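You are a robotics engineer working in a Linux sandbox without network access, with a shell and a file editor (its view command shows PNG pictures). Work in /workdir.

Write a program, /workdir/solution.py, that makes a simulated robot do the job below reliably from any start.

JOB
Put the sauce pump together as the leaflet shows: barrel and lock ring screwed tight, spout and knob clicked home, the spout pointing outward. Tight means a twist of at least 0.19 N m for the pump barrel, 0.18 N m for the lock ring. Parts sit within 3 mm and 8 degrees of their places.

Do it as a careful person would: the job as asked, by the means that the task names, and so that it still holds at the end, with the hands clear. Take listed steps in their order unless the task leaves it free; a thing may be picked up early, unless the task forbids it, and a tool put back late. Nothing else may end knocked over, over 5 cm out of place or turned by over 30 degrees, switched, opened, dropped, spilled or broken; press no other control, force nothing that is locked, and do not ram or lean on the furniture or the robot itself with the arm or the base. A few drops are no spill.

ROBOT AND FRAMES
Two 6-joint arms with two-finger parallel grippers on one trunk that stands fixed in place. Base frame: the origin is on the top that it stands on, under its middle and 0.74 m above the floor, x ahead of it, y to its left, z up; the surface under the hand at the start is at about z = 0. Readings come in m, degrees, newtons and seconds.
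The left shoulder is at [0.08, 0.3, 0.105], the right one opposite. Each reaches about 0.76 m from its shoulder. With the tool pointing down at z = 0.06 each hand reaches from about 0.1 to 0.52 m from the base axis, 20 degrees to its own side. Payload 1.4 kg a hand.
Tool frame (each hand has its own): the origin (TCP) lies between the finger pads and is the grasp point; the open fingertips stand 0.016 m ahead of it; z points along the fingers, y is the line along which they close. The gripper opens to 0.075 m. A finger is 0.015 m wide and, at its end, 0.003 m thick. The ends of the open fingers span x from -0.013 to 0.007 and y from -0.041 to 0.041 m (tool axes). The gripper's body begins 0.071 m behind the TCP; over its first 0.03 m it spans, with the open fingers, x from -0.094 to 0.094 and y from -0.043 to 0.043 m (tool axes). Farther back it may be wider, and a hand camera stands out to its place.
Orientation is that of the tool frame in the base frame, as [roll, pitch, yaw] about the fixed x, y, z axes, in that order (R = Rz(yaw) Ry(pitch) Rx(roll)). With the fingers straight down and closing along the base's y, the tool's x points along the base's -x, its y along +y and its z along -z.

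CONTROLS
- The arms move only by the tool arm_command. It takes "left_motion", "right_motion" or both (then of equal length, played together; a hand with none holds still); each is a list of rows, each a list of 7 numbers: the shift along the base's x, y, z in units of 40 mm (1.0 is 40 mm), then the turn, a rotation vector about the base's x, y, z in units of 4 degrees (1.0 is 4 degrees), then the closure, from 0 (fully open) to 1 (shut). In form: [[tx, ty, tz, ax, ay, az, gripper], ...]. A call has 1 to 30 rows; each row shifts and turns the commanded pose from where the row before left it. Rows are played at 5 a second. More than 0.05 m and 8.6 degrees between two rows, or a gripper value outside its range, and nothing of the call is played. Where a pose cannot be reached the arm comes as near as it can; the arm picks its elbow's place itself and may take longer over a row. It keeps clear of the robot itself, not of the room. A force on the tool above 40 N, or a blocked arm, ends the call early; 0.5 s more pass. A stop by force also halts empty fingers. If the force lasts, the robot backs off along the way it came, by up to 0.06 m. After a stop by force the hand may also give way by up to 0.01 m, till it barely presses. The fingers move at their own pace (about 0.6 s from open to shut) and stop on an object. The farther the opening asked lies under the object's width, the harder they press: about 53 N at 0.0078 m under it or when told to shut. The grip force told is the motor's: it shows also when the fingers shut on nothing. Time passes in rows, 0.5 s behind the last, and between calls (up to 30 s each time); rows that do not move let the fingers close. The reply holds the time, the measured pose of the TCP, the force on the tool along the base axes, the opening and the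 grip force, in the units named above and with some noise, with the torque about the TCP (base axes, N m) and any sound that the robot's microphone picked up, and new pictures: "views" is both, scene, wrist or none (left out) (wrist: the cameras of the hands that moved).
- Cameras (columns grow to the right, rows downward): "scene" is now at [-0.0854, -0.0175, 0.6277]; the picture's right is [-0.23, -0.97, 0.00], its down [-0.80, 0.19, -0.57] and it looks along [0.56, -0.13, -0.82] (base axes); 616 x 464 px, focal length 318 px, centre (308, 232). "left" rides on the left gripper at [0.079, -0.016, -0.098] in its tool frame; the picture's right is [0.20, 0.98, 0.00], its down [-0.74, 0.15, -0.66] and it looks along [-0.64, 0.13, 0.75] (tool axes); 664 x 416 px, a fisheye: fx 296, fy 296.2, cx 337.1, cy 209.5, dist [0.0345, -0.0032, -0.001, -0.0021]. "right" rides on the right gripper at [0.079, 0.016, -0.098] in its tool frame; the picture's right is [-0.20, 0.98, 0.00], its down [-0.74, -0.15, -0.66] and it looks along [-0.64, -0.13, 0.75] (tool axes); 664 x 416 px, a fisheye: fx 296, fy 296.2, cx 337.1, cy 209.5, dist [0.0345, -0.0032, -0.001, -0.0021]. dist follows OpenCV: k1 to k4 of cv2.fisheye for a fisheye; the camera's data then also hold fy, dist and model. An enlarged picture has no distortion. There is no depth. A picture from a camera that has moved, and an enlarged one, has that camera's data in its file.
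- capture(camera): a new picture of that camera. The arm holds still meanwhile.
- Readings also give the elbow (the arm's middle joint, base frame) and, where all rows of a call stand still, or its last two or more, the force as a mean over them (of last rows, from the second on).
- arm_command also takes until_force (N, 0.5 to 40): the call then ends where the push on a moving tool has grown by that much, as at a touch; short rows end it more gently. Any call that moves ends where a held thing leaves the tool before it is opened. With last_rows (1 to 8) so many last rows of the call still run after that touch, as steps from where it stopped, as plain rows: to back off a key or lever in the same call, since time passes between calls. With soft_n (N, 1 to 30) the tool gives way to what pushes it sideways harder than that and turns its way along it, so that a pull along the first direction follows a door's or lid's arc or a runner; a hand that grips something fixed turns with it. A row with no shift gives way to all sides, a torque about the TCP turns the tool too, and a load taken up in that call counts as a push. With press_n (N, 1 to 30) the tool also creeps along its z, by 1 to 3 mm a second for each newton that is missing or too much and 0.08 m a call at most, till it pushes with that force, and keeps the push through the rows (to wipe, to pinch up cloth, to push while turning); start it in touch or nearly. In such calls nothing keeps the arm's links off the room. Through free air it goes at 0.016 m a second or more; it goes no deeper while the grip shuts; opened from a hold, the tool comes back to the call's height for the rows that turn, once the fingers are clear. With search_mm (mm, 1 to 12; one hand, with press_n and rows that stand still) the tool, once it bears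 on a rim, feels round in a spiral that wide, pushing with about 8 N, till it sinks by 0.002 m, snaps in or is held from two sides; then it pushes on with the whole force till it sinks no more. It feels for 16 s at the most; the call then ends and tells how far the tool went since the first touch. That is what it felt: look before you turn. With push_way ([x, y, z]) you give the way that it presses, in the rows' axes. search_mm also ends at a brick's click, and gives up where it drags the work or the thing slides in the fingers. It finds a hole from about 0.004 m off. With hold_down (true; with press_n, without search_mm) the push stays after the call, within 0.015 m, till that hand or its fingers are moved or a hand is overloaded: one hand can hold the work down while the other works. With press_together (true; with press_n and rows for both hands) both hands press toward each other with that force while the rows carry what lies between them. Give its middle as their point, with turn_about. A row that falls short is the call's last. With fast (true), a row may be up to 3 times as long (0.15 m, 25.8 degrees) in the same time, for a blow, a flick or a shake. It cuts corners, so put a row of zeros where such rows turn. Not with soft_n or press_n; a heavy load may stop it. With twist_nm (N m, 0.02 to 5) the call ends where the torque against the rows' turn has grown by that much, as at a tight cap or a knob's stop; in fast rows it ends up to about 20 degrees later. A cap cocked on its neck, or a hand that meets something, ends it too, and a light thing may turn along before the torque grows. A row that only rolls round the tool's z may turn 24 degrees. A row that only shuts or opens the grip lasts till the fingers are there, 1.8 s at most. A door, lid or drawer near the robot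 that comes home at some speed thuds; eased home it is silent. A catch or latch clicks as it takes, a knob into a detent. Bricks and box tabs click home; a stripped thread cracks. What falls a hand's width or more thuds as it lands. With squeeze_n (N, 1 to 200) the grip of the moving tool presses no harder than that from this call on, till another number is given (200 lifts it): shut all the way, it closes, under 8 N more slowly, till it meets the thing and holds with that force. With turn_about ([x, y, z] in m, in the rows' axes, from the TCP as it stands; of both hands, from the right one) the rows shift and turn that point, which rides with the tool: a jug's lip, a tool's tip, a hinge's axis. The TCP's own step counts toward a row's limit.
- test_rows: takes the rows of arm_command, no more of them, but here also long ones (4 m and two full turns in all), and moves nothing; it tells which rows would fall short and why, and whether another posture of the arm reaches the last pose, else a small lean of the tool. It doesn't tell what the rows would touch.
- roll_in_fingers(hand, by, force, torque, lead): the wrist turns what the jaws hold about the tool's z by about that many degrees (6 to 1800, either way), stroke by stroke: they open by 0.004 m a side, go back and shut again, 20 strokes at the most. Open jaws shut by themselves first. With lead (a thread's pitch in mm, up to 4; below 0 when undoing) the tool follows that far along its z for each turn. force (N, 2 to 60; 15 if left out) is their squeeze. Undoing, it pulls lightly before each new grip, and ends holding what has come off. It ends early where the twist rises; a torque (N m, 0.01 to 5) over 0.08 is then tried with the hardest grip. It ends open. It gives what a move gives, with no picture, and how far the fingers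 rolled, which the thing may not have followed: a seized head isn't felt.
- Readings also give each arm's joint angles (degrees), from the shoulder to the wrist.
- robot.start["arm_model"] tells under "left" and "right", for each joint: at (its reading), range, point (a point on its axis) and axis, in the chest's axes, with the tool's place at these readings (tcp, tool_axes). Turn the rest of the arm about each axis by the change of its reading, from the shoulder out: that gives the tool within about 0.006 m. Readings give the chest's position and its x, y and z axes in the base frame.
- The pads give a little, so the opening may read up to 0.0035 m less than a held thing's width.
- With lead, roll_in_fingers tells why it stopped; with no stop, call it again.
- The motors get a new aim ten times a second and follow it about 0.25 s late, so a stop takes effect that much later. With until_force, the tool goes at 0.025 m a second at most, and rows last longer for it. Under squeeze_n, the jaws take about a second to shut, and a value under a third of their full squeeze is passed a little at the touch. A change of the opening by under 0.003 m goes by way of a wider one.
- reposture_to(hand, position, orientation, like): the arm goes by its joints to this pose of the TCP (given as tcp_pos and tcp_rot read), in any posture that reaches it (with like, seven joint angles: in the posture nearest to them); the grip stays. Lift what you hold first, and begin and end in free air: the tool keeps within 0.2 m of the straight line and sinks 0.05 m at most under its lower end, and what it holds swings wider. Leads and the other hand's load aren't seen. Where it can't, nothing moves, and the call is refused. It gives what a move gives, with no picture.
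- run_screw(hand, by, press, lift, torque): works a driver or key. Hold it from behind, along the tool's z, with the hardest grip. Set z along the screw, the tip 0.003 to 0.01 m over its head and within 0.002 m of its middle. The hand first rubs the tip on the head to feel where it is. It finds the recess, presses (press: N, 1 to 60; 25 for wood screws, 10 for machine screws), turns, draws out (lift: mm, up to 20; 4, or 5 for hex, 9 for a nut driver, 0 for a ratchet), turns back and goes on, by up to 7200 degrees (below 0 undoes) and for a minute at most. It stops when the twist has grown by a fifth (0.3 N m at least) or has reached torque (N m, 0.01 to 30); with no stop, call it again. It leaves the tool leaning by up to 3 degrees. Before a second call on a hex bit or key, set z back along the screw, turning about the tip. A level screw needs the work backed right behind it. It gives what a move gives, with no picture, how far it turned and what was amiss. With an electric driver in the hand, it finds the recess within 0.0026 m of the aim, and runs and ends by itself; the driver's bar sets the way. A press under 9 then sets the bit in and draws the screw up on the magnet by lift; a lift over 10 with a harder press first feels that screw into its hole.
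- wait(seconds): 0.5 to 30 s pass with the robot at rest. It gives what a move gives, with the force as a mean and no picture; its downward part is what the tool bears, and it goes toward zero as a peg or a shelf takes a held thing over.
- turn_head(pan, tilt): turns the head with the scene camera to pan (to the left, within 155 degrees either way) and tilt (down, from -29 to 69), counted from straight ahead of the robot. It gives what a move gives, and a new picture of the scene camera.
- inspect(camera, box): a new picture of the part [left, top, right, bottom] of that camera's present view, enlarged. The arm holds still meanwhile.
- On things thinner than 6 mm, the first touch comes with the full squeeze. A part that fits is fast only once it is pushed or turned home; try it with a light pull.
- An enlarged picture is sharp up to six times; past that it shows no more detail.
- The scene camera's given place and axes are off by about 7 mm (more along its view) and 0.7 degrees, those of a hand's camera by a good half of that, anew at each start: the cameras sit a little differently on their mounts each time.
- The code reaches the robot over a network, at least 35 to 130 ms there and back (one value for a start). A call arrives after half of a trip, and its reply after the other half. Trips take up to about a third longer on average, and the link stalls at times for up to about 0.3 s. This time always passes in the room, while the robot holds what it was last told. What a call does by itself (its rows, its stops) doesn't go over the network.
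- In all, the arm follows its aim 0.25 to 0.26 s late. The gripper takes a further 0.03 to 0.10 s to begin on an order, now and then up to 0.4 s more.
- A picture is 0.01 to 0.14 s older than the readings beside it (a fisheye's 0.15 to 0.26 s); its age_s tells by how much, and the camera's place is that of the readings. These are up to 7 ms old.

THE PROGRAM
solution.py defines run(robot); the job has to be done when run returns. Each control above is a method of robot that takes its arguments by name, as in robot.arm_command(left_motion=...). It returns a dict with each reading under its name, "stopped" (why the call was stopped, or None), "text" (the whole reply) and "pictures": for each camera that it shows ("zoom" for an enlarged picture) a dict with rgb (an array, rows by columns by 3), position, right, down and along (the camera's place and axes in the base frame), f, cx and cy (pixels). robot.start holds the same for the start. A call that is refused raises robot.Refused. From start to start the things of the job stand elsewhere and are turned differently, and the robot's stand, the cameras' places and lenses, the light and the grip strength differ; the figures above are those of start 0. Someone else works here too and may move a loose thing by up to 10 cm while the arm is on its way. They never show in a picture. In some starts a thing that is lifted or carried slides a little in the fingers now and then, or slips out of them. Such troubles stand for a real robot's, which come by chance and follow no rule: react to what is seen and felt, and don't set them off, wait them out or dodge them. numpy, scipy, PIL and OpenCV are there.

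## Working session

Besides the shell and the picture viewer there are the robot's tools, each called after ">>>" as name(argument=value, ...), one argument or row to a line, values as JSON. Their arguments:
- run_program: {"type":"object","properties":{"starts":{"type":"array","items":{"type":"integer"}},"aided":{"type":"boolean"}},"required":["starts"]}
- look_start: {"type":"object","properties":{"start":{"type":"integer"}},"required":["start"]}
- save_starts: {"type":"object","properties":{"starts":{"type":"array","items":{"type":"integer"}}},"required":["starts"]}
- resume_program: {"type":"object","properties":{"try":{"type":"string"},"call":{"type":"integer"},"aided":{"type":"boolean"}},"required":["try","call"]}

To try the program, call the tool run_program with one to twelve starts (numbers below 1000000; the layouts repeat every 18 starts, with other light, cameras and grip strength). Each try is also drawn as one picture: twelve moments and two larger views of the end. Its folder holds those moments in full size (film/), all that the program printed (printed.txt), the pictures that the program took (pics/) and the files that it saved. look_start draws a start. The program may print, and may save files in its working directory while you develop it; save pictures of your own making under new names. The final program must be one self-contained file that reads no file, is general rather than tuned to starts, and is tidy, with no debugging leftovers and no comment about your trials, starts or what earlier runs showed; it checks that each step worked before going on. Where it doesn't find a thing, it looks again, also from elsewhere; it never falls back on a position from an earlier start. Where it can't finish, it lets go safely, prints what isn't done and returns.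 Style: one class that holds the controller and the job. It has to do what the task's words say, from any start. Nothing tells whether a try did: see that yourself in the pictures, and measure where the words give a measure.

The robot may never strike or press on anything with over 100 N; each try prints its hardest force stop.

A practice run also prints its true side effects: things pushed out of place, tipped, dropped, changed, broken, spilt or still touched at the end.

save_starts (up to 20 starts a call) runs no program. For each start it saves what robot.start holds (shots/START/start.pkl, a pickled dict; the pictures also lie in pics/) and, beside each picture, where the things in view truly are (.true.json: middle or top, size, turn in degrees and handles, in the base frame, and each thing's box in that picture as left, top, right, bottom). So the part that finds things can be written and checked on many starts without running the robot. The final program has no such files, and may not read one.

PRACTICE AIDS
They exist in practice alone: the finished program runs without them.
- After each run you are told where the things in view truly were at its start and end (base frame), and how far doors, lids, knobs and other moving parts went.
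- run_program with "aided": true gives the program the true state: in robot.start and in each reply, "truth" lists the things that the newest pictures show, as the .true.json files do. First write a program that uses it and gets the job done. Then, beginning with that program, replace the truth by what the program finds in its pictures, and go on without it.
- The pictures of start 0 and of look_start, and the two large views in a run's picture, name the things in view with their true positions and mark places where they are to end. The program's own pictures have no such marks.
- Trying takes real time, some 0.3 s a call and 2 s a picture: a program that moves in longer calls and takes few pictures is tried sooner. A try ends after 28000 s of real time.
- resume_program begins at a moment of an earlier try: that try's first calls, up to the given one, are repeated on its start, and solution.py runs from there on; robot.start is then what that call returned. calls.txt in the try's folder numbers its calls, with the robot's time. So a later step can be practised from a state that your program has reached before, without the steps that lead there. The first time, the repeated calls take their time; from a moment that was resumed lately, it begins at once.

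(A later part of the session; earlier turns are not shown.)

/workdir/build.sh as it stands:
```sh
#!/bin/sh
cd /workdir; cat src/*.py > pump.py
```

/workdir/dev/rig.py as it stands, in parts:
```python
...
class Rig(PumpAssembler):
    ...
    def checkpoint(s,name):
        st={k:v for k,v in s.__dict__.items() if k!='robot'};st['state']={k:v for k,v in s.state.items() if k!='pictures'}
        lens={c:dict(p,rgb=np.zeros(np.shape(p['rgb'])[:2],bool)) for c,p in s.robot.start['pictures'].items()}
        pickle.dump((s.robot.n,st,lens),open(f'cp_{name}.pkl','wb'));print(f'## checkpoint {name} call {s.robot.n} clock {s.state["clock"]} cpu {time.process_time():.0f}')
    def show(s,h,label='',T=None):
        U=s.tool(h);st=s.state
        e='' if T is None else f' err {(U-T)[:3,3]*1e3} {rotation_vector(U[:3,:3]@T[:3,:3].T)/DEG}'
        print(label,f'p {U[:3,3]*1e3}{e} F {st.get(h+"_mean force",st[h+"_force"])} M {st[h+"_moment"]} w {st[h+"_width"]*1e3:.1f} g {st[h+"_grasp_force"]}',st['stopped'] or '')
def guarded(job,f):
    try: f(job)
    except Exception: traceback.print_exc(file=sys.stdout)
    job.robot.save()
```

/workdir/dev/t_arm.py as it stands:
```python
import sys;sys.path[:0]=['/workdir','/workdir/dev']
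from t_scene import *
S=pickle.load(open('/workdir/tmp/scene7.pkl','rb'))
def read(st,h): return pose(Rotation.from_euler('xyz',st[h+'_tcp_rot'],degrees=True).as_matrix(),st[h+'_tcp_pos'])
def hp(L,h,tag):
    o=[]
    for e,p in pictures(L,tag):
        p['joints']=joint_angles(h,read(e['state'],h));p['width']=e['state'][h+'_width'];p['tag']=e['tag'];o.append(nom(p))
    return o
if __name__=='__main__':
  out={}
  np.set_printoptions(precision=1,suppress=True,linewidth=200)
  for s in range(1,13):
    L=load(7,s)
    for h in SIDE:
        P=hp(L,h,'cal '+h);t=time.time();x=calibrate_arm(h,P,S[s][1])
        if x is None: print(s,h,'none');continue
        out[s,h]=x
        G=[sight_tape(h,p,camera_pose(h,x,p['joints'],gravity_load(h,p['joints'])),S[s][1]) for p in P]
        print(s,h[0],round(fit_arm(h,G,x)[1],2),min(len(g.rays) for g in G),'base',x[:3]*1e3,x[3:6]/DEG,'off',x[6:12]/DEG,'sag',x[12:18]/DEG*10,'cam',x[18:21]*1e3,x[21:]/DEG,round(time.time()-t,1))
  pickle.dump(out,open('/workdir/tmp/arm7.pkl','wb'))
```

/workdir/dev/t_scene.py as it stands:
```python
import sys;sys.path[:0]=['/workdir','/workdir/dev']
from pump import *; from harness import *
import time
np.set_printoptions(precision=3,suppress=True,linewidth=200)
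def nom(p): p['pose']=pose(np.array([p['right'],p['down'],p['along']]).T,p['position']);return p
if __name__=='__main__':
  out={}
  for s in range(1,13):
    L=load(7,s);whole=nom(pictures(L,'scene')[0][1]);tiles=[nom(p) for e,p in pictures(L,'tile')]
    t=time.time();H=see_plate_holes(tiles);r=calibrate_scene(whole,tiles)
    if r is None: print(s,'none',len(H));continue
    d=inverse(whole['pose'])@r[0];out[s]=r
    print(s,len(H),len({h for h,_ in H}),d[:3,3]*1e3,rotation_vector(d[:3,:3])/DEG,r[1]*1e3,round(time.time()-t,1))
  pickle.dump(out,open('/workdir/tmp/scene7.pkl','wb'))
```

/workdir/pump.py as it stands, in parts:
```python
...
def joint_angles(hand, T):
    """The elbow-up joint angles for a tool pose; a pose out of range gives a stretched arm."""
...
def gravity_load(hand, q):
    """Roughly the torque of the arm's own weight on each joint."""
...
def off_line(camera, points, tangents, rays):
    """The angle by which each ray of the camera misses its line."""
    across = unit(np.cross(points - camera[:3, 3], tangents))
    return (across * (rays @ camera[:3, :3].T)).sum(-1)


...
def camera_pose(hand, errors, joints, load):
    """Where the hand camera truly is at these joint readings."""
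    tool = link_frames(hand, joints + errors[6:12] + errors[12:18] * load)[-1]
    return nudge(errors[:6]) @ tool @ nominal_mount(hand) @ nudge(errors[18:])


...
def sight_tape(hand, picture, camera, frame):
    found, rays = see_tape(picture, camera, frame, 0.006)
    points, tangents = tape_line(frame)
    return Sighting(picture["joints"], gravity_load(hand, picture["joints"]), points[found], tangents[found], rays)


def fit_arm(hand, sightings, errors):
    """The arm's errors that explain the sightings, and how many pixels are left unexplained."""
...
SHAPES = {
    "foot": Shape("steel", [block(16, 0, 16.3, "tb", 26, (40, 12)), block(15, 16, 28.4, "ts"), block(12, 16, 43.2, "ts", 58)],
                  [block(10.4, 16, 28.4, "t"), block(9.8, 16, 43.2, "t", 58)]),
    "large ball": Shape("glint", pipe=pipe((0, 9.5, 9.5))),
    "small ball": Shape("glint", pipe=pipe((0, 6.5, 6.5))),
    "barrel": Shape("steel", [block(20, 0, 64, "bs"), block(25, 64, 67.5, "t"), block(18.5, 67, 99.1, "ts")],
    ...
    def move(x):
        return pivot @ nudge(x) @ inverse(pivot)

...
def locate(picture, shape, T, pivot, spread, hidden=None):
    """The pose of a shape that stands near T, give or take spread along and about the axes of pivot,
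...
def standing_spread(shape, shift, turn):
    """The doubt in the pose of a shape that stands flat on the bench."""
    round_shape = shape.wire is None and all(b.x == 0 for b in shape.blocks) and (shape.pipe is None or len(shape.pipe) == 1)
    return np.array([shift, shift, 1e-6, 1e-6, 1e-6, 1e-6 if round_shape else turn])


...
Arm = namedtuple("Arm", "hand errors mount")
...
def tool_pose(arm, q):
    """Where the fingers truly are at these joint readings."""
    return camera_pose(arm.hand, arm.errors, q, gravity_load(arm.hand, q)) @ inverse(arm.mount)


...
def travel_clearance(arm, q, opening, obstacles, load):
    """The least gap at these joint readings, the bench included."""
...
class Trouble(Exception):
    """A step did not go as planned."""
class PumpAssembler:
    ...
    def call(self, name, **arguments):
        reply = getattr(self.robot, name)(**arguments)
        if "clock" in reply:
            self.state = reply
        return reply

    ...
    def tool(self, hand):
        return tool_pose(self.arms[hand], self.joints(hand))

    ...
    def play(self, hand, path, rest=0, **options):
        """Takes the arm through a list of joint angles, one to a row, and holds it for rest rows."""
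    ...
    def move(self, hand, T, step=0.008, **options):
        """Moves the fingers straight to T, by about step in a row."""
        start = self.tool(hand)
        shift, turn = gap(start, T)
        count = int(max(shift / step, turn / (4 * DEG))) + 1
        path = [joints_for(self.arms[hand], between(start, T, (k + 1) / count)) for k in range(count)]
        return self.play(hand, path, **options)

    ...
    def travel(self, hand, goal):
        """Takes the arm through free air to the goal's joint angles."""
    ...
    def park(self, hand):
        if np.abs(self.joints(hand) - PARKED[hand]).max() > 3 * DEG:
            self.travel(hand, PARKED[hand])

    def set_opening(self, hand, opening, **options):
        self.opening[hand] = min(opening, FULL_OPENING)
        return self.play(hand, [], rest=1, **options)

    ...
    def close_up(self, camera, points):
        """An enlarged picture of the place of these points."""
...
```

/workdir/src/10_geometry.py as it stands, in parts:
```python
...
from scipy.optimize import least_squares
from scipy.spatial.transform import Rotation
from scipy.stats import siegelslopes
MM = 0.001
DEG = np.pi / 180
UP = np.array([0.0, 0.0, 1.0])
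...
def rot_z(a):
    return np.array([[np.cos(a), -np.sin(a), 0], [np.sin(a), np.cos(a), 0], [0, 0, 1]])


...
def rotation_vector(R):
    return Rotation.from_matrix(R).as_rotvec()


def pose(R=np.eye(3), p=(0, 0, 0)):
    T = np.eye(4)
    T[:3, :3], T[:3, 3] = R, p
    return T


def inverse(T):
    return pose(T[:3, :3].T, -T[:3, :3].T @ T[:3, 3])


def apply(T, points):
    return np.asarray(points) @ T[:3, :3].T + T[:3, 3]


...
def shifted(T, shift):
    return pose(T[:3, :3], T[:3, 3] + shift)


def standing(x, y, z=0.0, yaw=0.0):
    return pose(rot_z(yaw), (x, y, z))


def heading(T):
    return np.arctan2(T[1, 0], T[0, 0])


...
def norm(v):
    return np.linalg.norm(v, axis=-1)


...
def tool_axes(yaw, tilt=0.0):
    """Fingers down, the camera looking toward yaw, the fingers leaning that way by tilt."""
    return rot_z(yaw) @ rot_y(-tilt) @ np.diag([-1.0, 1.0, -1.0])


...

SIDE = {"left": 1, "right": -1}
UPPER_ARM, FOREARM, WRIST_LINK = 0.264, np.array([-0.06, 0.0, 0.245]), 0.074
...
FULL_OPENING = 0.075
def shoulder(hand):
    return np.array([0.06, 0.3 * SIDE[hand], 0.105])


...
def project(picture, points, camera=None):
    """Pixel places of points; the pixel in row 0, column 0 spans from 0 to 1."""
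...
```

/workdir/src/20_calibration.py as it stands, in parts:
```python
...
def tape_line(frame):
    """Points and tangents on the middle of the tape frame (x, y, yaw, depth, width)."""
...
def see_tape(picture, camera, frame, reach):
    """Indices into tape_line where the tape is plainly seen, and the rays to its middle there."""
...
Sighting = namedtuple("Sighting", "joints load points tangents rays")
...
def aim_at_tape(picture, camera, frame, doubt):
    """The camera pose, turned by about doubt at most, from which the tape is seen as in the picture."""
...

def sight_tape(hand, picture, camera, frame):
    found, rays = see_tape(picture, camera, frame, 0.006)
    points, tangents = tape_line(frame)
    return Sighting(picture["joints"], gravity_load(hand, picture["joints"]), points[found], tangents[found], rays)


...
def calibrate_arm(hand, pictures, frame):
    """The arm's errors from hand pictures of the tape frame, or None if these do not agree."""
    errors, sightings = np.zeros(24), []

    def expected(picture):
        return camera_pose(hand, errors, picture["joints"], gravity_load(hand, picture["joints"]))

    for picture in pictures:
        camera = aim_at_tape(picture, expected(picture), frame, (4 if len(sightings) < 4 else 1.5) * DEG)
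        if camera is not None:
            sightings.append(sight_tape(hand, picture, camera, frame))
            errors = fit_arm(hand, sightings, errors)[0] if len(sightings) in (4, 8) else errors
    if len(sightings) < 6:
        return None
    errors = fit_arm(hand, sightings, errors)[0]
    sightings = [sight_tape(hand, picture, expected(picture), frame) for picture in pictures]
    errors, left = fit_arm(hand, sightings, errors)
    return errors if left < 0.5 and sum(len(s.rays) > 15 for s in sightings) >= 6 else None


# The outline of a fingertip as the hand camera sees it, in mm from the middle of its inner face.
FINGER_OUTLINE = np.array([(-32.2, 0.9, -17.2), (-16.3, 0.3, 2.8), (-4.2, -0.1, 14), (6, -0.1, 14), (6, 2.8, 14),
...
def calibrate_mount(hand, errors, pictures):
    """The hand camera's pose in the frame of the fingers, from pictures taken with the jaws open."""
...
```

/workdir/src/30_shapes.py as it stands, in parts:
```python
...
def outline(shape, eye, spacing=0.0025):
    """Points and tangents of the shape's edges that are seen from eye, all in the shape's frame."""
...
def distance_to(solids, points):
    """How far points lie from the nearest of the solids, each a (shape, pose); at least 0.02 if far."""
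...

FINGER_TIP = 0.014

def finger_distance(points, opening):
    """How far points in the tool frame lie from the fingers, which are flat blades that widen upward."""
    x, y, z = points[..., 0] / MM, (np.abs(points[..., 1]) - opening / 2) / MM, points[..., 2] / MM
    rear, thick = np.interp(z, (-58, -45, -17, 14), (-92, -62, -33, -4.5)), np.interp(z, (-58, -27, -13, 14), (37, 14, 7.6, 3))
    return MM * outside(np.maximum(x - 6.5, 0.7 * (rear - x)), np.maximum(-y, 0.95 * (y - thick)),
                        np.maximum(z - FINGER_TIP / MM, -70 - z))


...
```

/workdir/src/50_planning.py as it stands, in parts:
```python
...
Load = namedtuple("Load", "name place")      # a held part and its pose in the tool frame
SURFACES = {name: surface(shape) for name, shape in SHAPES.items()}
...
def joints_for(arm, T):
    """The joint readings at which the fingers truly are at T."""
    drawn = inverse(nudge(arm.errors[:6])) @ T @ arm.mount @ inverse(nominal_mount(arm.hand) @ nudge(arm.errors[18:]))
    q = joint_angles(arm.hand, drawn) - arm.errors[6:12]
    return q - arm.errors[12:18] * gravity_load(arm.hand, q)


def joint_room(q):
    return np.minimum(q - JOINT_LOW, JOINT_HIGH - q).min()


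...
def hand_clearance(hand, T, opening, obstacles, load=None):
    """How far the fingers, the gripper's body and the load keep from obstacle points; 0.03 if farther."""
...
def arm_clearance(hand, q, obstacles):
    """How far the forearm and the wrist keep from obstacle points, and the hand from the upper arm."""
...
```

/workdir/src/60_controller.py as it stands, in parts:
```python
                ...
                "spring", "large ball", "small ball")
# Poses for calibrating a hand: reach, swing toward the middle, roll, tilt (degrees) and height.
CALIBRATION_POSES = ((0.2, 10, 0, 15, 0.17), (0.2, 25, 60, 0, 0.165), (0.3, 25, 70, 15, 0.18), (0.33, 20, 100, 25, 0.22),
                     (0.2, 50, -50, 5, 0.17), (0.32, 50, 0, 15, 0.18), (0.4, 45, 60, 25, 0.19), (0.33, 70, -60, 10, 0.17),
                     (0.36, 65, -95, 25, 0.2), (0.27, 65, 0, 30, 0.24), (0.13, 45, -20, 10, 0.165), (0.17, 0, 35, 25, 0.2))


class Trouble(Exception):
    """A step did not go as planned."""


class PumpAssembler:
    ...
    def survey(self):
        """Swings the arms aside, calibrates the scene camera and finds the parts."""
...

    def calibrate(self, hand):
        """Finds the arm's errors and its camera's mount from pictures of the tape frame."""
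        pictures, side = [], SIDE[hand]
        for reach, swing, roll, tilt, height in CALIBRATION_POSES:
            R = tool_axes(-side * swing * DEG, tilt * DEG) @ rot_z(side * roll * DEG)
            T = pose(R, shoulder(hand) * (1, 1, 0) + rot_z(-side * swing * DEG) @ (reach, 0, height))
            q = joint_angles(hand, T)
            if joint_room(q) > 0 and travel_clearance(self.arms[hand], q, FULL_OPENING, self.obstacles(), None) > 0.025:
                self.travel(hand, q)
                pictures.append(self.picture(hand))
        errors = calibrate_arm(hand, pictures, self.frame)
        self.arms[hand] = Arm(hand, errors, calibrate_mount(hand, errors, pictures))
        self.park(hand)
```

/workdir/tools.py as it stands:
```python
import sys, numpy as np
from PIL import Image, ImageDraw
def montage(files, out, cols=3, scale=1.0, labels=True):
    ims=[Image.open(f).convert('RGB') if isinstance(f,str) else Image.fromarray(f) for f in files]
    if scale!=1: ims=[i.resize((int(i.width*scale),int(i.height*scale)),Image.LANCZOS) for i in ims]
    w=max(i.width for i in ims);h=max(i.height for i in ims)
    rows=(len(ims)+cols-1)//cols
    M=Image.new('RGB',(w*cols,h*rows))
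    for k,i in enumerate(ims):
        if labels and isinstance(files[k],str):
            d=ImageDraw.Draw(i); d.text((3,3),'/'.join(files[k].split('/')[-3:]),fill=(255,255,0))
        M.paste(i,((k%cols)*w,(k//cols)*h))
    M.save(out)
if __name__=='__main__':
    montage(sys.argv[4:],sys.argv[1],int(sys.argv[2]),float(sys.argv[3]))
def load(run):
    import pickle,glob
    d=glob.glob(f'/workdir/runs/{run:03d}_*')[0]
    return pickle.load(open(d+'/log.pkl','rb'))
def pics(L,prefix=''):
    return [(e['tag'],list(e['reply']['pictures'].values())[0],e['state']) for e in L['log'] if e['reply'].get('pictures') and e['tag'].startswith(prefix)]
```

```bash
cd /workdir
sed -i 's/^FINGER_TIP = 0.014/FINGER_TIP = 0.0165/' src/30_shapes.py
cat >> src/50_planning.py <<'EOF'


# Where the fingers take a part: at x on its own axes, between two heights, across a width (mm),
# with a force (N), and turned by which angles against it.
Grip = namedtuple("Grip", "x low high width force turns", defaults=((0,),))
GRIPS = {"foot": Grip(26, 2.5, 16, 56, 45, (0, 180)), "large ball": Grip(0, 2.5, 16.5, 19, 15), "small ball": Grip(0, 2, 11, 13, 15),
         "barrel": Grip(0, 72, 99, 37, 45), "spring": Grip(0, 18, 35, 28, 15), "plunger": Grip(0, 68, 97, 12, 25),
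         "gasket": Grip(0, 2, 7, 52, 15), "lid": Grip(0, 5, 13, 50, 35, range(0, 360, 15)), "spout": Grip(0, 86, 110, 18, 45, (0, 180)),
         "ring": Grip(0, 3, 18, 49, 35), "collar": Grip(0, 2, 9, 24, 15), "second collar": Grip(0, 2, 9, 24, 15),
         "knob": Grip(0, 4, 20, 34, 35)}
TILTS = (0, 10, 20, 30, -10)
Approach = namedtuple("Approach", "merit place opening")


def is_round(name):
    return len(GRIPS[name].turns) == 1


def top(name):
    return SURFACES[name][:, 2].max()


def grasp(name, turn, tilt):
    """The tool's pose in the frame of a part that it holds with the jaws level."""
    grip, R = GRIPS[name], tool_axes(turn * DEG, tilt * DEG)
    middle = (grip.low + min(grip.high, grip.low + 20)) / 2 * MM
    height = grip.low * MM - min(R[2] @ (x, 0, FINGER_TIP) for x in (-0.005, 0.005))
    along = (middle - height + R[2, 0] * MM) / R[2, 2]
    return pose(R, np.array([grip.x * MM, 0, middle]) - R @ (-MM, 0, along))


def turned_copies(name, T):
    """The poses that are as good as T for this part."""
    return [T @ standing(0, 0, 0, yaw * DEG) for yaw in (range(0, 360, 15) if is_round(name) else (0,))]


def posture_merit(arm, T, lift):
    """How easy it is for the arm to come straight down onto T; None if it cannot."""
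    low, high = joints_for(arm, T), joints_for(arm, shifted(T, UP * lift))
    room = min(joint_room(low), joint_room(high))
    return None if room < 1.5 * DEG else min(room / (12 * DEG), 1) - 0.4 * abs(low[4]) - 0.25 * abs(low[5])


def best_approach(arm, name, places, held, lift, obstacles, spares=(0.016, 0.008)):
    """Of the part's places, the one where the arm can best open and shut its fingers on it, and rise by lift."""
    width, best = GRIPS[name].width * MM, None
    near = obstacles[norm(obstacles[:, :2] - places[0][:2, 3]) < 0.3]
    merits = [(posture_merit(arm, place @ held, lift), k) for k, place in enumerate(places)]
    for merit, k in sorted((entry for entry in merits if entry[0] is not None), reverse=True):
        if best is not None and merit + 2 < best.merit:
            break
        T = places[k] @ held
        if arm_clearance(arm.hand, joints_for(arm, T), obstacles) < 0.012:
            continue
        for spare in spares:
            room = min(hand_clearance(arm.hand, shifted(T, UP * z), opening, near)
                       for z, opening in ((0, width), (0, width + spare), (lift / 2, width + spare), (lift, width + spare)))
            total = merit + 1.5 * min(room / 0.012, 1) + 0.5 * spare / spares[0]
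            if room > 2 * MM and (best is None or total > best.merit):
                best = Approach(total, places[k], width + spare)
            if room > 0.012:
                break
    return best
EOF
cat > src/70_handling.py <<'EOF'

    def measure(self, camera, name, T, spread, pivot=None, points=None):
        """The pose of a part near T and its fit_score, from an enlarged picture."""
        picture = self.close_up(camera, apply(T, SURFACES[name]) if points is None else points)
        return self.fit(picture, name, T, spread, pivot)

    def fit(self, picture, name, T, spread, pivot=None):
        hands = [(inverse(self.tool(hand)), self.width(hand), hand) for hand in SIDE]
        solids = self.solids(without=[name]) + [(SHAPES[load.name], self.tool(hand) @ load.place)
                                                for hand, load in self.load.items() if load and load.name != name]

        def hidden(points):
            fingers = [finger_distance(apply(back, points), width) - MM for back, width, _ in hands]
            return np.minimum.reduce(fingers + [distance_to(solids, points)])

        return locate(picture, SHAPES[name], T, T if pivot is None else pivot, np.array(spread, float), hidden)

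    # ------------------------------------------------------------ taking and placing

    def settle(self, hand, T, within=0.4 * MM, step=0.008):
        """Moves straight to T and corrects what the joints' friction leaves."""
        for _ in range(6):
            stopped = self.move(hand, T, step)["stopped"]
            if stopped:
                raise Trouble(f"the {hand} arm was stopped: {stopped}")
            miss = (self.tool(hand) - T)[:3, 3]
            if norm(miss * (1, 1, 0.6)) < within:
                break

    def pick_lift(self, name):
        return top(name) - GRIPS[name].low * MM + 0.015

    def choose(self, name, target, lift, hands=SIDE, tilts=TILTS):
        """The hand, the grasp and the two approaches by which a part is best taken to the target."""
        options, obstacles = [], self.obstacles(without=[name])
        for hand, turn, tilt in product(hands, GRIPS[name].turns, tilts):
            arm, held = self.arms[hand], grasp(name, turn, tilt)
            put = best_approach(arm, name, turned_copies(name, target), held, lift, obstacles)
            take = put and best_approach(arm, name, turned_copies(name, self.parts[name]), held, self.pick_lift(name), obstacles)
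            if take:
                options.append((take.merit + put.merit - abs(tilt) / 40, hand, held, take, put))
        return max(options, key=lambda option: option[0])[1:] if options else None

    def pick(self, hand, name, held, approach):
        """Looks at a part from above it, takes it and lifts it."""
        grip, lift = GRIPS[name], self.pick_lift(name)
        self.park(OTHER[hand])
        self.set_opening(hand, approach.opening)
        self.travel(hand, joints_for(self.arms[hand], shifted(approach.place @ held, UP * lift)))
        spread = standing_spread(SHAPES[name], 1.5 * MM, 1.5 * DEG)
        T, score = self.measure(hand, name, self.parts[name], spread)
        if score < 0.3:
            raise Trouble(f"the {name} is not where it was")
        T = pose(approach.place[:3, :3], T[:3, 3]) if is_round(name) else T
        self.settle(hand, shifted(T @ held, UP * lift), MM)
        self.settle(hand, T @ held, 0.6 * MM)
        self.set_opening(hand, 0, squeeze_n=grip.force)
        self.play(hand, [], rest=2)
        if not -5 * MM < self.width(hand) - grip.width * MM < 3 * MM:
            raise Trouble(f"the fingers missed the {name}")
        place = inverse(self.tool(hand)) @ T
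        self.load[hand] = Load(name, shifted(place, (0, -apply(place, (grip.x * MM, 0, grip.low * MM))[1], 0)))
        del self.parts[name]
        self.move(hand, shifted(self.tool(hand), UP * lift), rest=1)
        self.measure_load(hand)

    def measure_load(self, hand):
        """Sees how the part sits in the fingers."""
        (name, place), tool = self.load[hand], self.tool(hand)
        pivot = tool @ pose(p=(0, 0, 0.008))
        T, score = self.measure(hand, name, tool @ place, (MM, 0.3 * MM, MM, 0.5 * DEG, 2 * DEG, 0.5 * DEG), pivot)
        self.load[hand] = Load(name, inverse(tool) @ T)
        return score

    def holding(self, hand, T):
        """The tool's pose that puts the held part at T; a round part keeps the turn that the hand has."""
        name, place = self.load[hand]
        if is_round(name):
            T = T @ standing(0, 0, 0, heading(inverse(T) @ self.tool(hand) @ place))
        return T @ inverse(place)

    def release(self, hand, opening, lift):
        name, place = self.load[hand]
        self.parts[name], self.load[hand] = self.tool(hand) @ place, None
        self.set_opening(hand, opening)
        self.move(hand, shifted(self.tool(hand), UP * lift), rest=1)
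EOF
sed -i 's/^SIDE = {"left": 1, "right": -1}/SIDE, OTHER = {"left": 1, "right": -1}, {"left": "right", "right": "left"}/' src/10_geometry.py
./build.sh
cat >> dev/rig.py <<'EOF'
def overlay(p,shape,T,T0=None,size=420,label=''):
    eye=p['pose'][:3,3];u=project(p,apply(T,outline(shape,apply(inverse(T),eye))[0]))
    h,w=p['rgb'].shape[:2];v=u.clip(0,[w,h]);c=(v.max(0)+v.min(0))/2;k=max(np.ptp(v,axis=0).max()*0.62,20)
    a=size/2/k;M=np.array([[a,0,size/2-(c[0]-.5)*a-.5],[0,a,size/2-(c[1]-.5)*a-.5]])
    im=cv2.warpAffine(p['rgb'],M,(size,size),flags=cv2.INTER_CUBIC).clip(0,255).astype(np.uint8)
    for v in (u-c)*a+size/2-.5: cv2.circle(im,tuple(int(x*16) for x in v),14,(0,255,255),-1,cv2.LINE_AA,4)
    cv2.putText(im,label,(3,14),0,.45,(255,255,0),1,cv2.LINE_AA)
    return im
def _fit(s,picture,name,T,spread,pivot=None):
    U,sc=PumpAssembler.fit(s,picture,name,T,spread,pivot)
    d=(U-T)[:3,3]*1e3;w=rotation_vector(U[:3,:3]@T[:3,:3].T)/DEG
    if s.verbose: print(f'  [{s.robot.n}] fit {name} {sc:.2f} at {U[:3,3]*1e3} d {d} w {w}')
    cv2.imwrite(f'fit_{s.robot.n:04d}_{name.replace(" ","_")}.jpg',overlay(picture,SHAPES[name],U,label=f'{s.robot.n} {name} {sc:.2f}')[...,::-1])
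    return U,sc
Rig.fit=_fit;Rig.verbose=True
def truth(s,*names):
    for t in s.state.get('truth',[]):
        if any(n in t['name'] for n in names): print('  truth',{k:v for k,v in t.items() if k not in('box','boxes')})
Rig.truth=truth
EOF
cat > solution.py <<'EOF'
import sys; sys.path.insert(0,'/workdir/dev')
from rig import *
def go(j):
    site=standing(0.17,0.0,0,90*DEG)
    t=time.time();c=j.choose('foot',site,0.03);print(c,time.time()-t)
    if c is None:
        site=standing(0.15,0.03,0,0);c=j.choose('foot',site,0.03);print(c)
    h,held,take,put=c
    j.pick(h,'foot',held,take);j.show(h,'picked');r=j.call('wait',seconds=1);j.show(h,'wait')
    j.travel(h,joints_for(j.arms[h],j.holding(h,shifted(site,UP*.03))))
    j.measure_load(h)
    j.settle(h,j.holding(h,shifted(site,UP*.002)),MM)
    j.move(h,j.holding(h,shifted(site,-UP*.001)),.001);j.show(h,'down')
    j.release(h,put.opening,0.045)
    j.parts['foot'],_=j.measure(h,'foot',site,standing_spread(SHAPES['foot'],2*MM,2*DEG))
    j.park(h);j.measure('scene','foot',site,standing_spread(SHAPES['foot'],2*MM,2*DEG))
    j.play(h,[],rest=1);j.checkpoint('foot')
def run(robot): guarded(Rig(robot,(8,'cal')),go)
EOF
```

```text
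(no output)
```

>>> resume_program(
  try="008_start0",
  call=65,
  aided=true,
)

```text
start 0: the program ran to its end; ended at 190 s after 27 calls; force stops 0; side effects: none; picture: runs/011_start0/film.png
truly, at the start (base frame, m): valve foot middle [0.172, 0.018, 0.022], turned -99.0 degrees; large ball middle [0.241, -0.008, 0.01], turned -103.0 degrees; small ball middle [0.322, -0.217, 0.007], turned 2.0 degrees; return spring middle [0.173, -0.191, 0.018], turned -171.0 degrees; plunger middle [0.254, -0.063, 0.05], turned -151.0 degrees; lid gasket middle [0.319, 0.005, 0.004], turned 174.0 degrees; pump lid middle [0.426, 0.031, 0.007], turned -89.0 degrees; portion collar middle [0.406, -0.236, 0.005], turned -87.0 degrees; portion collar middle [0.352, -0.323, 0.005], turned 129.0 degrees; pump barrel middle [0.283, 0.142, 0.05], turned 43.0 degrees; spout tube middle [0.403, -0.129, 0.068], turned 6.0 degrees; lock ring middle [0.521, -0.269, 0.009], turned 26.0 degrees; plunger knob middle [0.273, -0.35, 0.012], turned 17.0 degrees; jet strainer middle [0.391, -0.453, 0.016], turned 90.0 degrees; jet strainer middle [0.347, -0.453, 0.016], turned 90.0 degrees; jet strainer middle [0.303, -0.453, 0.016], turned 90.0 degrees
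truly, at the end (base frame, m): valve foot middle [0.176, 0.03, 0.022], turned 0.0 degrees; large ball middle [0.241, -0.008, 0.01], turned -103.0 degrees; return spring middle [0.173, -0.191, 0.018], turned -171.0 degrees; plunger middle [0.254, -0.063, 0.05], turned -151.0 degrees; lid gasket middle [0.319, 0.005, 0.004], turned 174.0 degrees; pump lid middle [0.426, 0.031, 0.007], turned -89.0 degrees; portion collar middle [0.406, -0.236, 0.005], turned -87.0 degrees; portion collar middle [0.352, -0.323, 0.005], turned 129.0 degrees; pump barrel middle [0.283, 0.142, 0.05], turned 43.0 degrees; spout tube middle [0.403, -0.129, 0.068], turned 6.0 degrees; lock ring middle [0.521, -0.269, 0.009], turned 26.0 degrees; plunger knob middle [0.273, -0.35, 0.012], turned 17.0 degrees; jet strainer middle [0.259, -0.497, 0.016], turned 90.0 degrees; jet strainer middle [0.259, -0.453, 0.016], turned 90.0 degrees; spray header middle [0.305, -0.72, 0.02], turned -90.0 degrees; jet strainer middle [0.303, -0.497, 0.016], turned 90.0 degrees
resumed at 65 drift 0.0010770329614269278
None 0.04330730438232422
('left', array([[-1.  ,  0.  ,  0.  ,  0.03],
       [ 0.  ,  1.  ,  0.  ,  0.  ],
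       [ 0.  ,  0.  , -1.  ,  0.02],
       [ 0.  ,  0.  ,  0.  ,  1.  ]]), Approach(merit=np.float64(2.874711798801001), place=array([[-0.15,  0.99, -0.  ,  0.18],
       [-0.99, -0.15,  0.  ,  0.04],
       [ 0.  ,  0.  ,  1.  , -0.  ],
       [ 0.  ,  0.  ,  0.  ,  1.  ]]), opening=0.07200000000000001), Approach(merit=np.float64(2.743586632454063), place=array([[1.  , 0.  , 0.  , 0.15],
       [0.  , 1.  , 0.  , 0.03],
       [0.  , 0.  , 1.  , 0.  ],
       [0.  , 0.  , 0.  , 1.  ]]), opening=0.07200000000000001))
  [69] fit foot 0.69 at [178.53  42.6    0.  ] d [ 2.65 -1.42  0.  ] w [ 0.   -0.    0.14]
  [79] fit foot 0.60 at [180.42  39.92  53.59] d [ 0.19 -0.28  1.64] w [ 0.99 -0.09  0.08]
picked p [176.56  15.46  70.91] F [0.3, -0.2, -8.0] M [0.05, -0.05, 0.0] w 55.9 g 41.7 
wait p [176.56  15.37  71.01] F [0.21, -0.32, -7.69] M [-0.01, -0.03, -0.03] w 55.9 g 41.8 
  [82] fit foot 0.56 at [151.65  34.09  30.17] d [ 0.26 -0.35  0.08] w [-1.5  -0.54  0.18]
down p [174.7   28.76  18.73] F [3.5, 0.6, 5.0] M [-0.28, 0.16, 0.08] w 55.9 g 41.5 
  [88] fit foot 0.55 at [151.35  29.87   0.  ] d [ 1.35 -0.13  0.  ] w [-0.    0.    0.25]
  [91] fit foot 0.71 at [149.39  30.7   -0.  ] d [-0.61  0.7  -0.  ] w [0.   0.   1.02]
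## checkpoint foot call 92 clock 190.1 cpu 4
```

```bash
cd /workdir && rm -f tmp/a.png && python3 tools.py tmp/a.png 3 1.3 runs/011_start0/fit_*.jpg; ls runs/011_start0 runs/011_start0/pics | tail -20
```

```text
fit_0079_foot.jpg
fit_0082_foot.jpg
fit_0088_foot.jpg
fit_0091_foot.jpg
log.pkl
pics
printed.txt
solution.py

runs/011_start0/pics:
087_zoom.json
087_zoom.png
098_zoom.json
098_zoom.png
102_zoom.json
102_zoom.png
109_zoom.json
109_zoom.png
113_zoom.json
113_zoom.png
```

View /workdir/tmp/a.png

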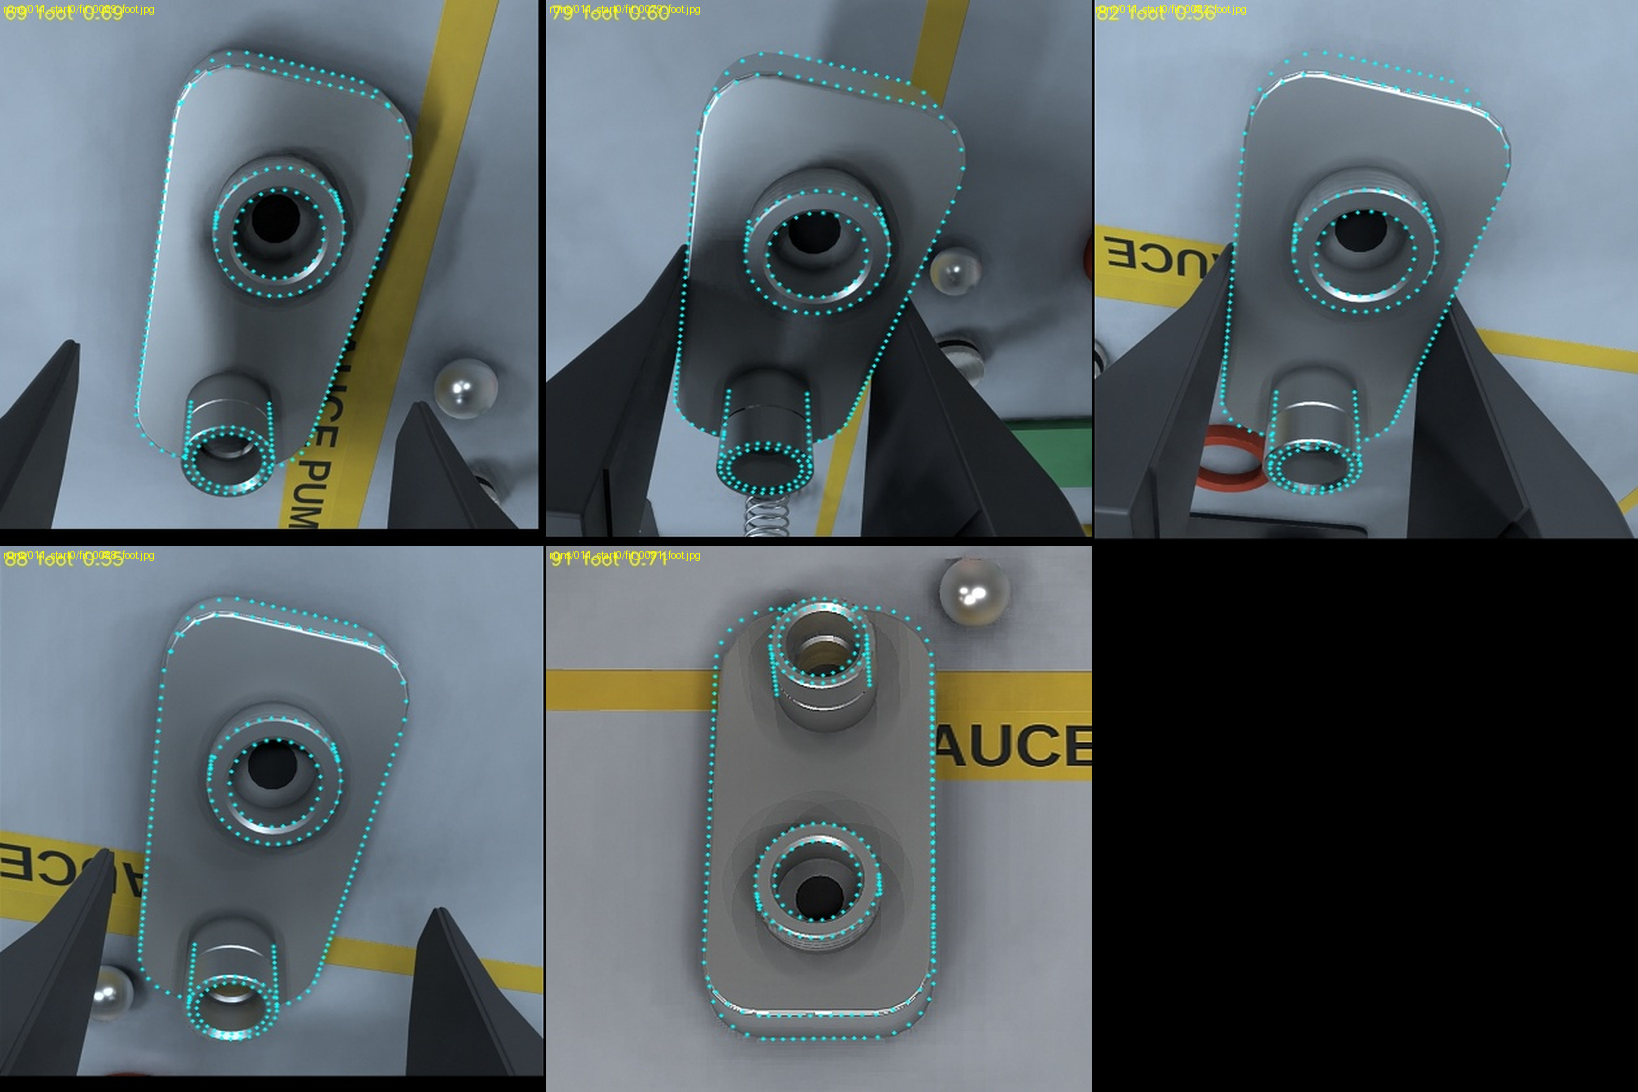

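```bash
cd /workdir && cat > dev/t_low.py <<'EOF'
import sys;sys.path[:0]=['/workdir','/workdir/dev']
from t_arm import *
np.set_printoptions(precision=1,suppress=True,linewidth=200)
for s in range(1,7):
    L=load(10,s);n,st,_=pickle.load(open(L['dir']+'/cp_cal.pkl','rb'));fr=st['frame']
    for h in SIDE:
        A=st['arms'][h];P=[]
        for e in L['log']:
            if h in e['reply']['pictures']:
                p=picture(L,e);p['joints']=joint_angles(h,read(e['state'],h));p['low']=e['tag'].startswith('low');P.append(p)
        x=A.errors
        for it in range(2):
            G=[sight_tape(h,p,camera_pose(h,x,p['joints'],gravity_load(h,p['joints'])),fr) for p in P]
            x,left=fit_arm(h,G,x)
        B=A._replace(errors=x)
        res=[np.sqrt(np.mean((300*off_line(camera_pose(h,x,g.joints,g.load),g.points,g.tangents,g.rays))**2)) if len(g.rays) else 0 for g in G]
        d=np.array([(tool_pose(A,p['joints'])-tool_pose(B,p['joints']))[:3,3]*1e3 for p in P])
        low=np.array([p['low'] for p in P])
        print(s,h[0],f'{left:.2f}','res hi',np.round(np.median(np.array(res)[~low]),2),'low',np.array(res)[low],[len(g.rays) for g,l in zip(G,low) if l],'d low',np.abs(d[low]).max(0),'d hi',np.abs(d[~low]).max(0))
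EOF
python3 dev/t_low.py
```

```text
1 l 0.19 res hi 0.31 low [1.  0.3 0.9 0.3 0.2 0.5] [47, 37, 16, 36, 28, 17] d low [0.9 0.6 0.4] d hi [0.9 0.7 0.2]
1 r 0.23 res hi 0.34 low [0.4 0.4 0.3 0.9 0.9 0.4] [39, 22, 40, 14, 43, 30] d low [1.4 1.6 1.3] d hi [0.7 0.7 0.6]
2 l 0.22 res hi 0.32 low [0.8 0.2 0.5 0.3 0.6 0.6] [20, 26, 35, 36, 53, 27] d low [2.1 0.7 2.6] d hi [0.8 2.  0.9]
2 r 0.23 res hi 0.3 low [1.  0.4 0.8 0.5 0.5 0.3] [34, 29, 35, 18, 28, 17] d low [2.2 1.5 1.5] d hi [0.8 0.9 0.9]
3 l 0.21 res hi 0.28 low [1.1 0.5 0.4 0.2 0.2 0.6] [30, 25, 37, 27, 34, 10] d low [2.4 1.2 0.3] d hi [0.8 0.5 0.8]
3 r 0.23 res hi 0.28 low [0.2 1.1 0.4 0.5 0.2 0.4] [35, 20, 36, 20, 31, 27] d low [0.8 0.5 0.7] d hi [0.4 0.8 0.8]
4 l 0.20 res hi 0.32 low [0.2 0.1 0.2 0.5 0.4 0.6] [22, 7, 18, 21, 22, 16] d low [4.  3.5 1.5] d hi [0.7 0.4 1. ]
4 r 0.22 res hi 0.33 low [0.7 0.7 0.4 0.2 0.2 0.5] [21, 21, 21, 32, 20, 21] d low [5.2 4.3 2.2] d hi [1.3 1.3 1.6]
5 l 0.24 res hi 0.34 low [0.7 0.2 0.8 0.7 1.9 0.6] [10, 26, 20, 17, 24, 6] d low [3.7 2.8 0.5] d hi [1.  0.5 0.5]
5 r 0.26 res hi 0.37 low [1.  0.5 0.3 0.7 0.3 1. ] [17, 38, 48, 29, 15, 17] d low [2.4 2.3 1.6] d hi [1.1 0.8 1.1]
6 l 0.25 res hi 0.32 low [0.8 0.8 0.4 0.6 0.7 0.4] [27, 24, 22, 20, 15, 13] d low [1.1 1.5 1. ] d hi [0.7 0.5 0.4]
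6 r 0.18 res hi 0.29 low [0.1 0.2 0.1 0.5 0.7 0.2] [20, 23, 18, 8, 22, 11] d low [3.7 5.8 2.1] d hi [1.3 1.5 0.9]
```

```bash
cd /workdir && python3 - <<'EOF'
s=open('src/60_controller.py').read()
a=s.index('# Poses for calibrating a hand');b=s.index('class Trouble')
s=s[:a]+'''# Poses for calibrating a hand: reach, swing toward the middle, roll, tilt (degrees) and height.
HIGH_POSES = ((0.17, 0, 35, 25, 0.2), (0.2, 10, 0, 15, 0.17), (0.2, 25, 60, 0, 0.165), (0.3, 25, 70, 15, 0.18),
              (0.33, 20, 100, 25, 0.22), (0.4, 45, 60, 25, 0.19), (0.32, 50, 0, 15, 0.18), (0.27, 65, 0, 30, 0.24),
              (0.36, 65, -95, 25, 0.2), (0.33, 70, -60, 10, 0.17), (0.2, 50, -50, 5, 0.17), (0.13, 45, -20, 10, 0.165))
LOW_POSES = ((0.15, 30, 0, 0, 0.06), (0.2, 0, 70, 10, 0.06), (0.36, 5, 90, 0, 0.06), (0.46, 25, 90, 20, 0.06),
             (0.3, 35, -30, 20, 0.06), (0.45, 55, 20, 15, 0.06), (0.33, 68, 0, 0, 0.06), (0.33, 68, -70, 0, 0.1),
             (0.2, 70, -80, 0, 0.06))


'''+s[b:]
a=s.index('    def calibrate(self')
s=s[:a]+'''    def pictures_from(self, hand, poses):
        """Hand pictures from these calibration poses, each raised as far as the parts under it need."""
        pictures, side, obstacles = [], SIDE[hand], self.obstacles()
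        for reach, swing, roll, tilt, height in poses:
            R = tool_axes(-side * swing * DEG, tilt * DEG) @ rot_z(side * roll * DEG)
            T = pose(R, shoulder(hand) * (1, 1, 0) + rot_z(-side * swing * DEG) @ (reach, 0, height))
            for q in (joint_angles(hand, shifted(T, UP * rise)) for rise in (0, 0.02, 0.04, 0.06)):
                if joint_room(q) > 0 and travel_clearance(self.arms[hand], q, FULL_OPENING, obstacles, None) > 0.025:
                    self.travel(hand, q)
                    pictures.append(self.picture(hand))
                    break
        return pictures

    def calibrate(self, hand):
        """Finds the arm's errors and its camera's mount from pictures of the tape frame."""
        pictures = self.pictures_from(hand, HIGH_POSES)
        errors = calibrate_arm(hand, pictures, self.frame)
        self.arms[hand] = Arm(hand, errors, calibrate_mount(hand, errors, pictures))
        pictures += self.pictures_from(hand, LOW_POSES)
        for _ in range(2):
            errors = fit_arm(hand, [sight_tape(hand, picture, errors, self.frame) for picture in pictures], errors)[0]
        self.arms[hand] = Arm(hand, errors, calibrate_mount(hand, errors, pictures))
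        self.park(hand)
'''
open('src/60_controller.py','w').write(s)

s=open('src/20_calibration.py').read()
s=s.replace('''def sight_tape(hand, picture, camera, frame):
    found, rays = see_tape(picture, camera, frame, 0.006)
    points, tangents = tape_line(frame)
    return Sighting(picture["joints"], gravity_load(hand, picture["joints"]), points[found], tangents[found], rays)
''','''def sight_tape(hand, picture, errors, frame, search=0.0):
    """What a hand picture shows of the tape, which is looked for up to the angle search from its expected place."""
    load = gravity_load(hand, picture["joints"])
    camera = camera_pose(hand, errors, picture["joints"], load)
    camera = aim_at_tape(picture, camera, frame, search) if search else camera
    if camera is None:
        return None
    found, rays = see_tape(picture, camera, frame, 0.007)
    points, tangents = tape_line(frame)
    return Sighting(picture["joints"], load, points[found], tangents[found], rays)
''')
a=s.index('    errors, sightings = np.zeros(24), []');b=s.index('# The outline of a fingertip')
s=s[:a]+'''    errors, sightings = np.zeros(24), []
    for picture in pictures:
        sighting = sight_tape(hand, picture, errors, frame, (4 if len(sightings) < 4 else 1.5) * DEG)
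        if sighting is not None:
            sightings.append(sighting)
            errors = fit_arm(hand, sightings, errors)[0] if len(sightings) in (4, 8) else errors
    if len(sightings) < 6:
        return None
    errors = fit_arm(hand, sightings, errors)[0]
    sightings = [sight_tape(hand, picture, errors, frame) for picture in pictures]
    errors, left = fit_arm(hand, sightings, errors)
    return errors if left < 0.5 and sum(len(s.rays) > 15 for s in sightings) >= 6 else None


'''+s[b:]
open('src/20_calibration.py','w').write(s)

s=open('src/70_handling.py').read()
s=s.replace('''    def choose(self, name, target, lift, hands=SIDE, tilts=TILTS):
        """The hand, the grasp and the two approaches by which a part is best taken to the target."""''','''    def choose(self, name, source, target, lift, hands=SIDE, tilts=TILTS):
        """The hand, the grasp and the two approaches by which a part is best taken from source to target."""''')
s=s.replace("turned_copies(name, self.parts[name]), held, self.pick_lift","turned_copies(name, source), held, self.pick_lift")
s+='''
    def free_places(self, name, near):
        """Standing poses with room round the part, those nearest to a point first."""
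        others = self.obstacles(without=[name])
        others, body = cKDTree(others[others[:, 2] < 0.2, :2]), SURFACES[name][::5]
        grid = np.array(list(product(np.arange(0.12, 0.46, 0.03), np.arange(-0.36, 0.37, 0.03))))
        for spot in grid[np.argsort(norm(grid - near))]:
            for yaw in range(0, 360, 360 if is_round(name) else 45):
                T = standing(*spot, 0, yaw * DEG)
                if others.query(apply(T, body)[:, :2])[0].min() > 0.025:
                    yield T

    def carry(self, name, target):
        """Takes a part to another place on the bench."""
        hand, held, take, put = self.choose(name, self.parts[name], target, self.pick_lift(name))
        self.pick(hand, name, held, take)
        self.travel(hand, joints_for(self.arms[hand], shifted(put.place, UP * 0.025) @ inverse(self.load[hand].place)))
        self.measure_load(hand)
        self.settle(hand, self.holding(hand, shifted(put.place, UP * 3 * MM)), MM)
        self.move(hand, self.holding(hand, shifted(put.place, -UP * MM)), MM)
        self.release(hand, put.opening, self.pick_lift(name))
        self.parts[name] = self.measure(hand, name, target, standing_spread(SHAPES[name], 2 * MM, 2 * DEG))[0]

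    def plan(self, name, target, lift, hands=SIDE, tilts=TILTS):
        """As choose, but first takes the part to a better place if it cannot go from where it is."""
        source = self.parts[name]
        if self.choose(name, source, target, lift, hands, tilts) is None:
            for place in self.free_places(name, (source[:2, 3] + target[:2, 3]) / 2):
                if self.choose(name, source, place, self.pick_lift(name)) and self.choose(name, place, target, lift, hands, tilts):
                    self.carry(name, place)
                    break
        return self.choose(name, self.parts[name], target, lift, hands, tilts)
'''
open('src/70_handling.py','w').write(s)
s=open('src/10_geometry.py').read()
s=s.replace("from scipy.spatial.transform","from scipy.spatial import cKDTree\nfrom scipy.spatial.transform")
open('src/10_geometry.py','w').write(s)
EOF
./build.sh
cat > solution.py <<'EOF'
import sys; sys.path.insert(0,'/workdir/dev')
from rig import *
def go(j):
    j.survey()
    for h in ('right','left'): j.calibrate(h)
    j.checkpoint('cal')
    site=standing(0.17,-0.02,0,90*DEG)
    j.plan('foot',site,0.03);j.carry('foot',site)
    for h in SIDE: j.park(h)
    F=j.parts['foot']=j.measure('scene','foot',site,standing_spread(SHAPES['foot'],2*MM,2*DEG))[0]
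    j.play(h,[],rest=1);j.checkpoint('foot')
    for name,x,z in (('large ball',0,.0295),('small ball',.058,.0445)):
        T=F@standing(x,0,z)
        h,held,take,put=j.plan(name,T,0.02)
        j.pick(h,name,held,take);j.show(h,'picked')
        j.travel(h,joints_for(j.arms[h],shifted(put.place,UP*.02)@inverse(j.load[h].place)))
        j.measure_load(h)
        G,_=j.measure(h,'foot',F,(MM,MM,.7*MM,.1*DEG,.1*DEG,.5*DEG));T=G@standing(x,0,z)
        j.settle(h,j.holding(h,shifted(T,UP*.02)),MM)
        j.settle(h,j.holding(h,T));j.show(h,'at')
        j.release(h,put.opening,0.03);print(j.state['text'][-200:])
        j.close_up(h,apply(F,SURFACES['foot']));j.park(h);j.truth('ball','foot');j.close_up('scene',apply(F,SURFACES['foot']))
        j.parts[name]=F@standing(x,0,.02)
    j.play(h,[],rest=1);j.checkpoint('balls')
def run(robot): guarded(Rig(robot),go)
EOF
```

```text
(no output)
```

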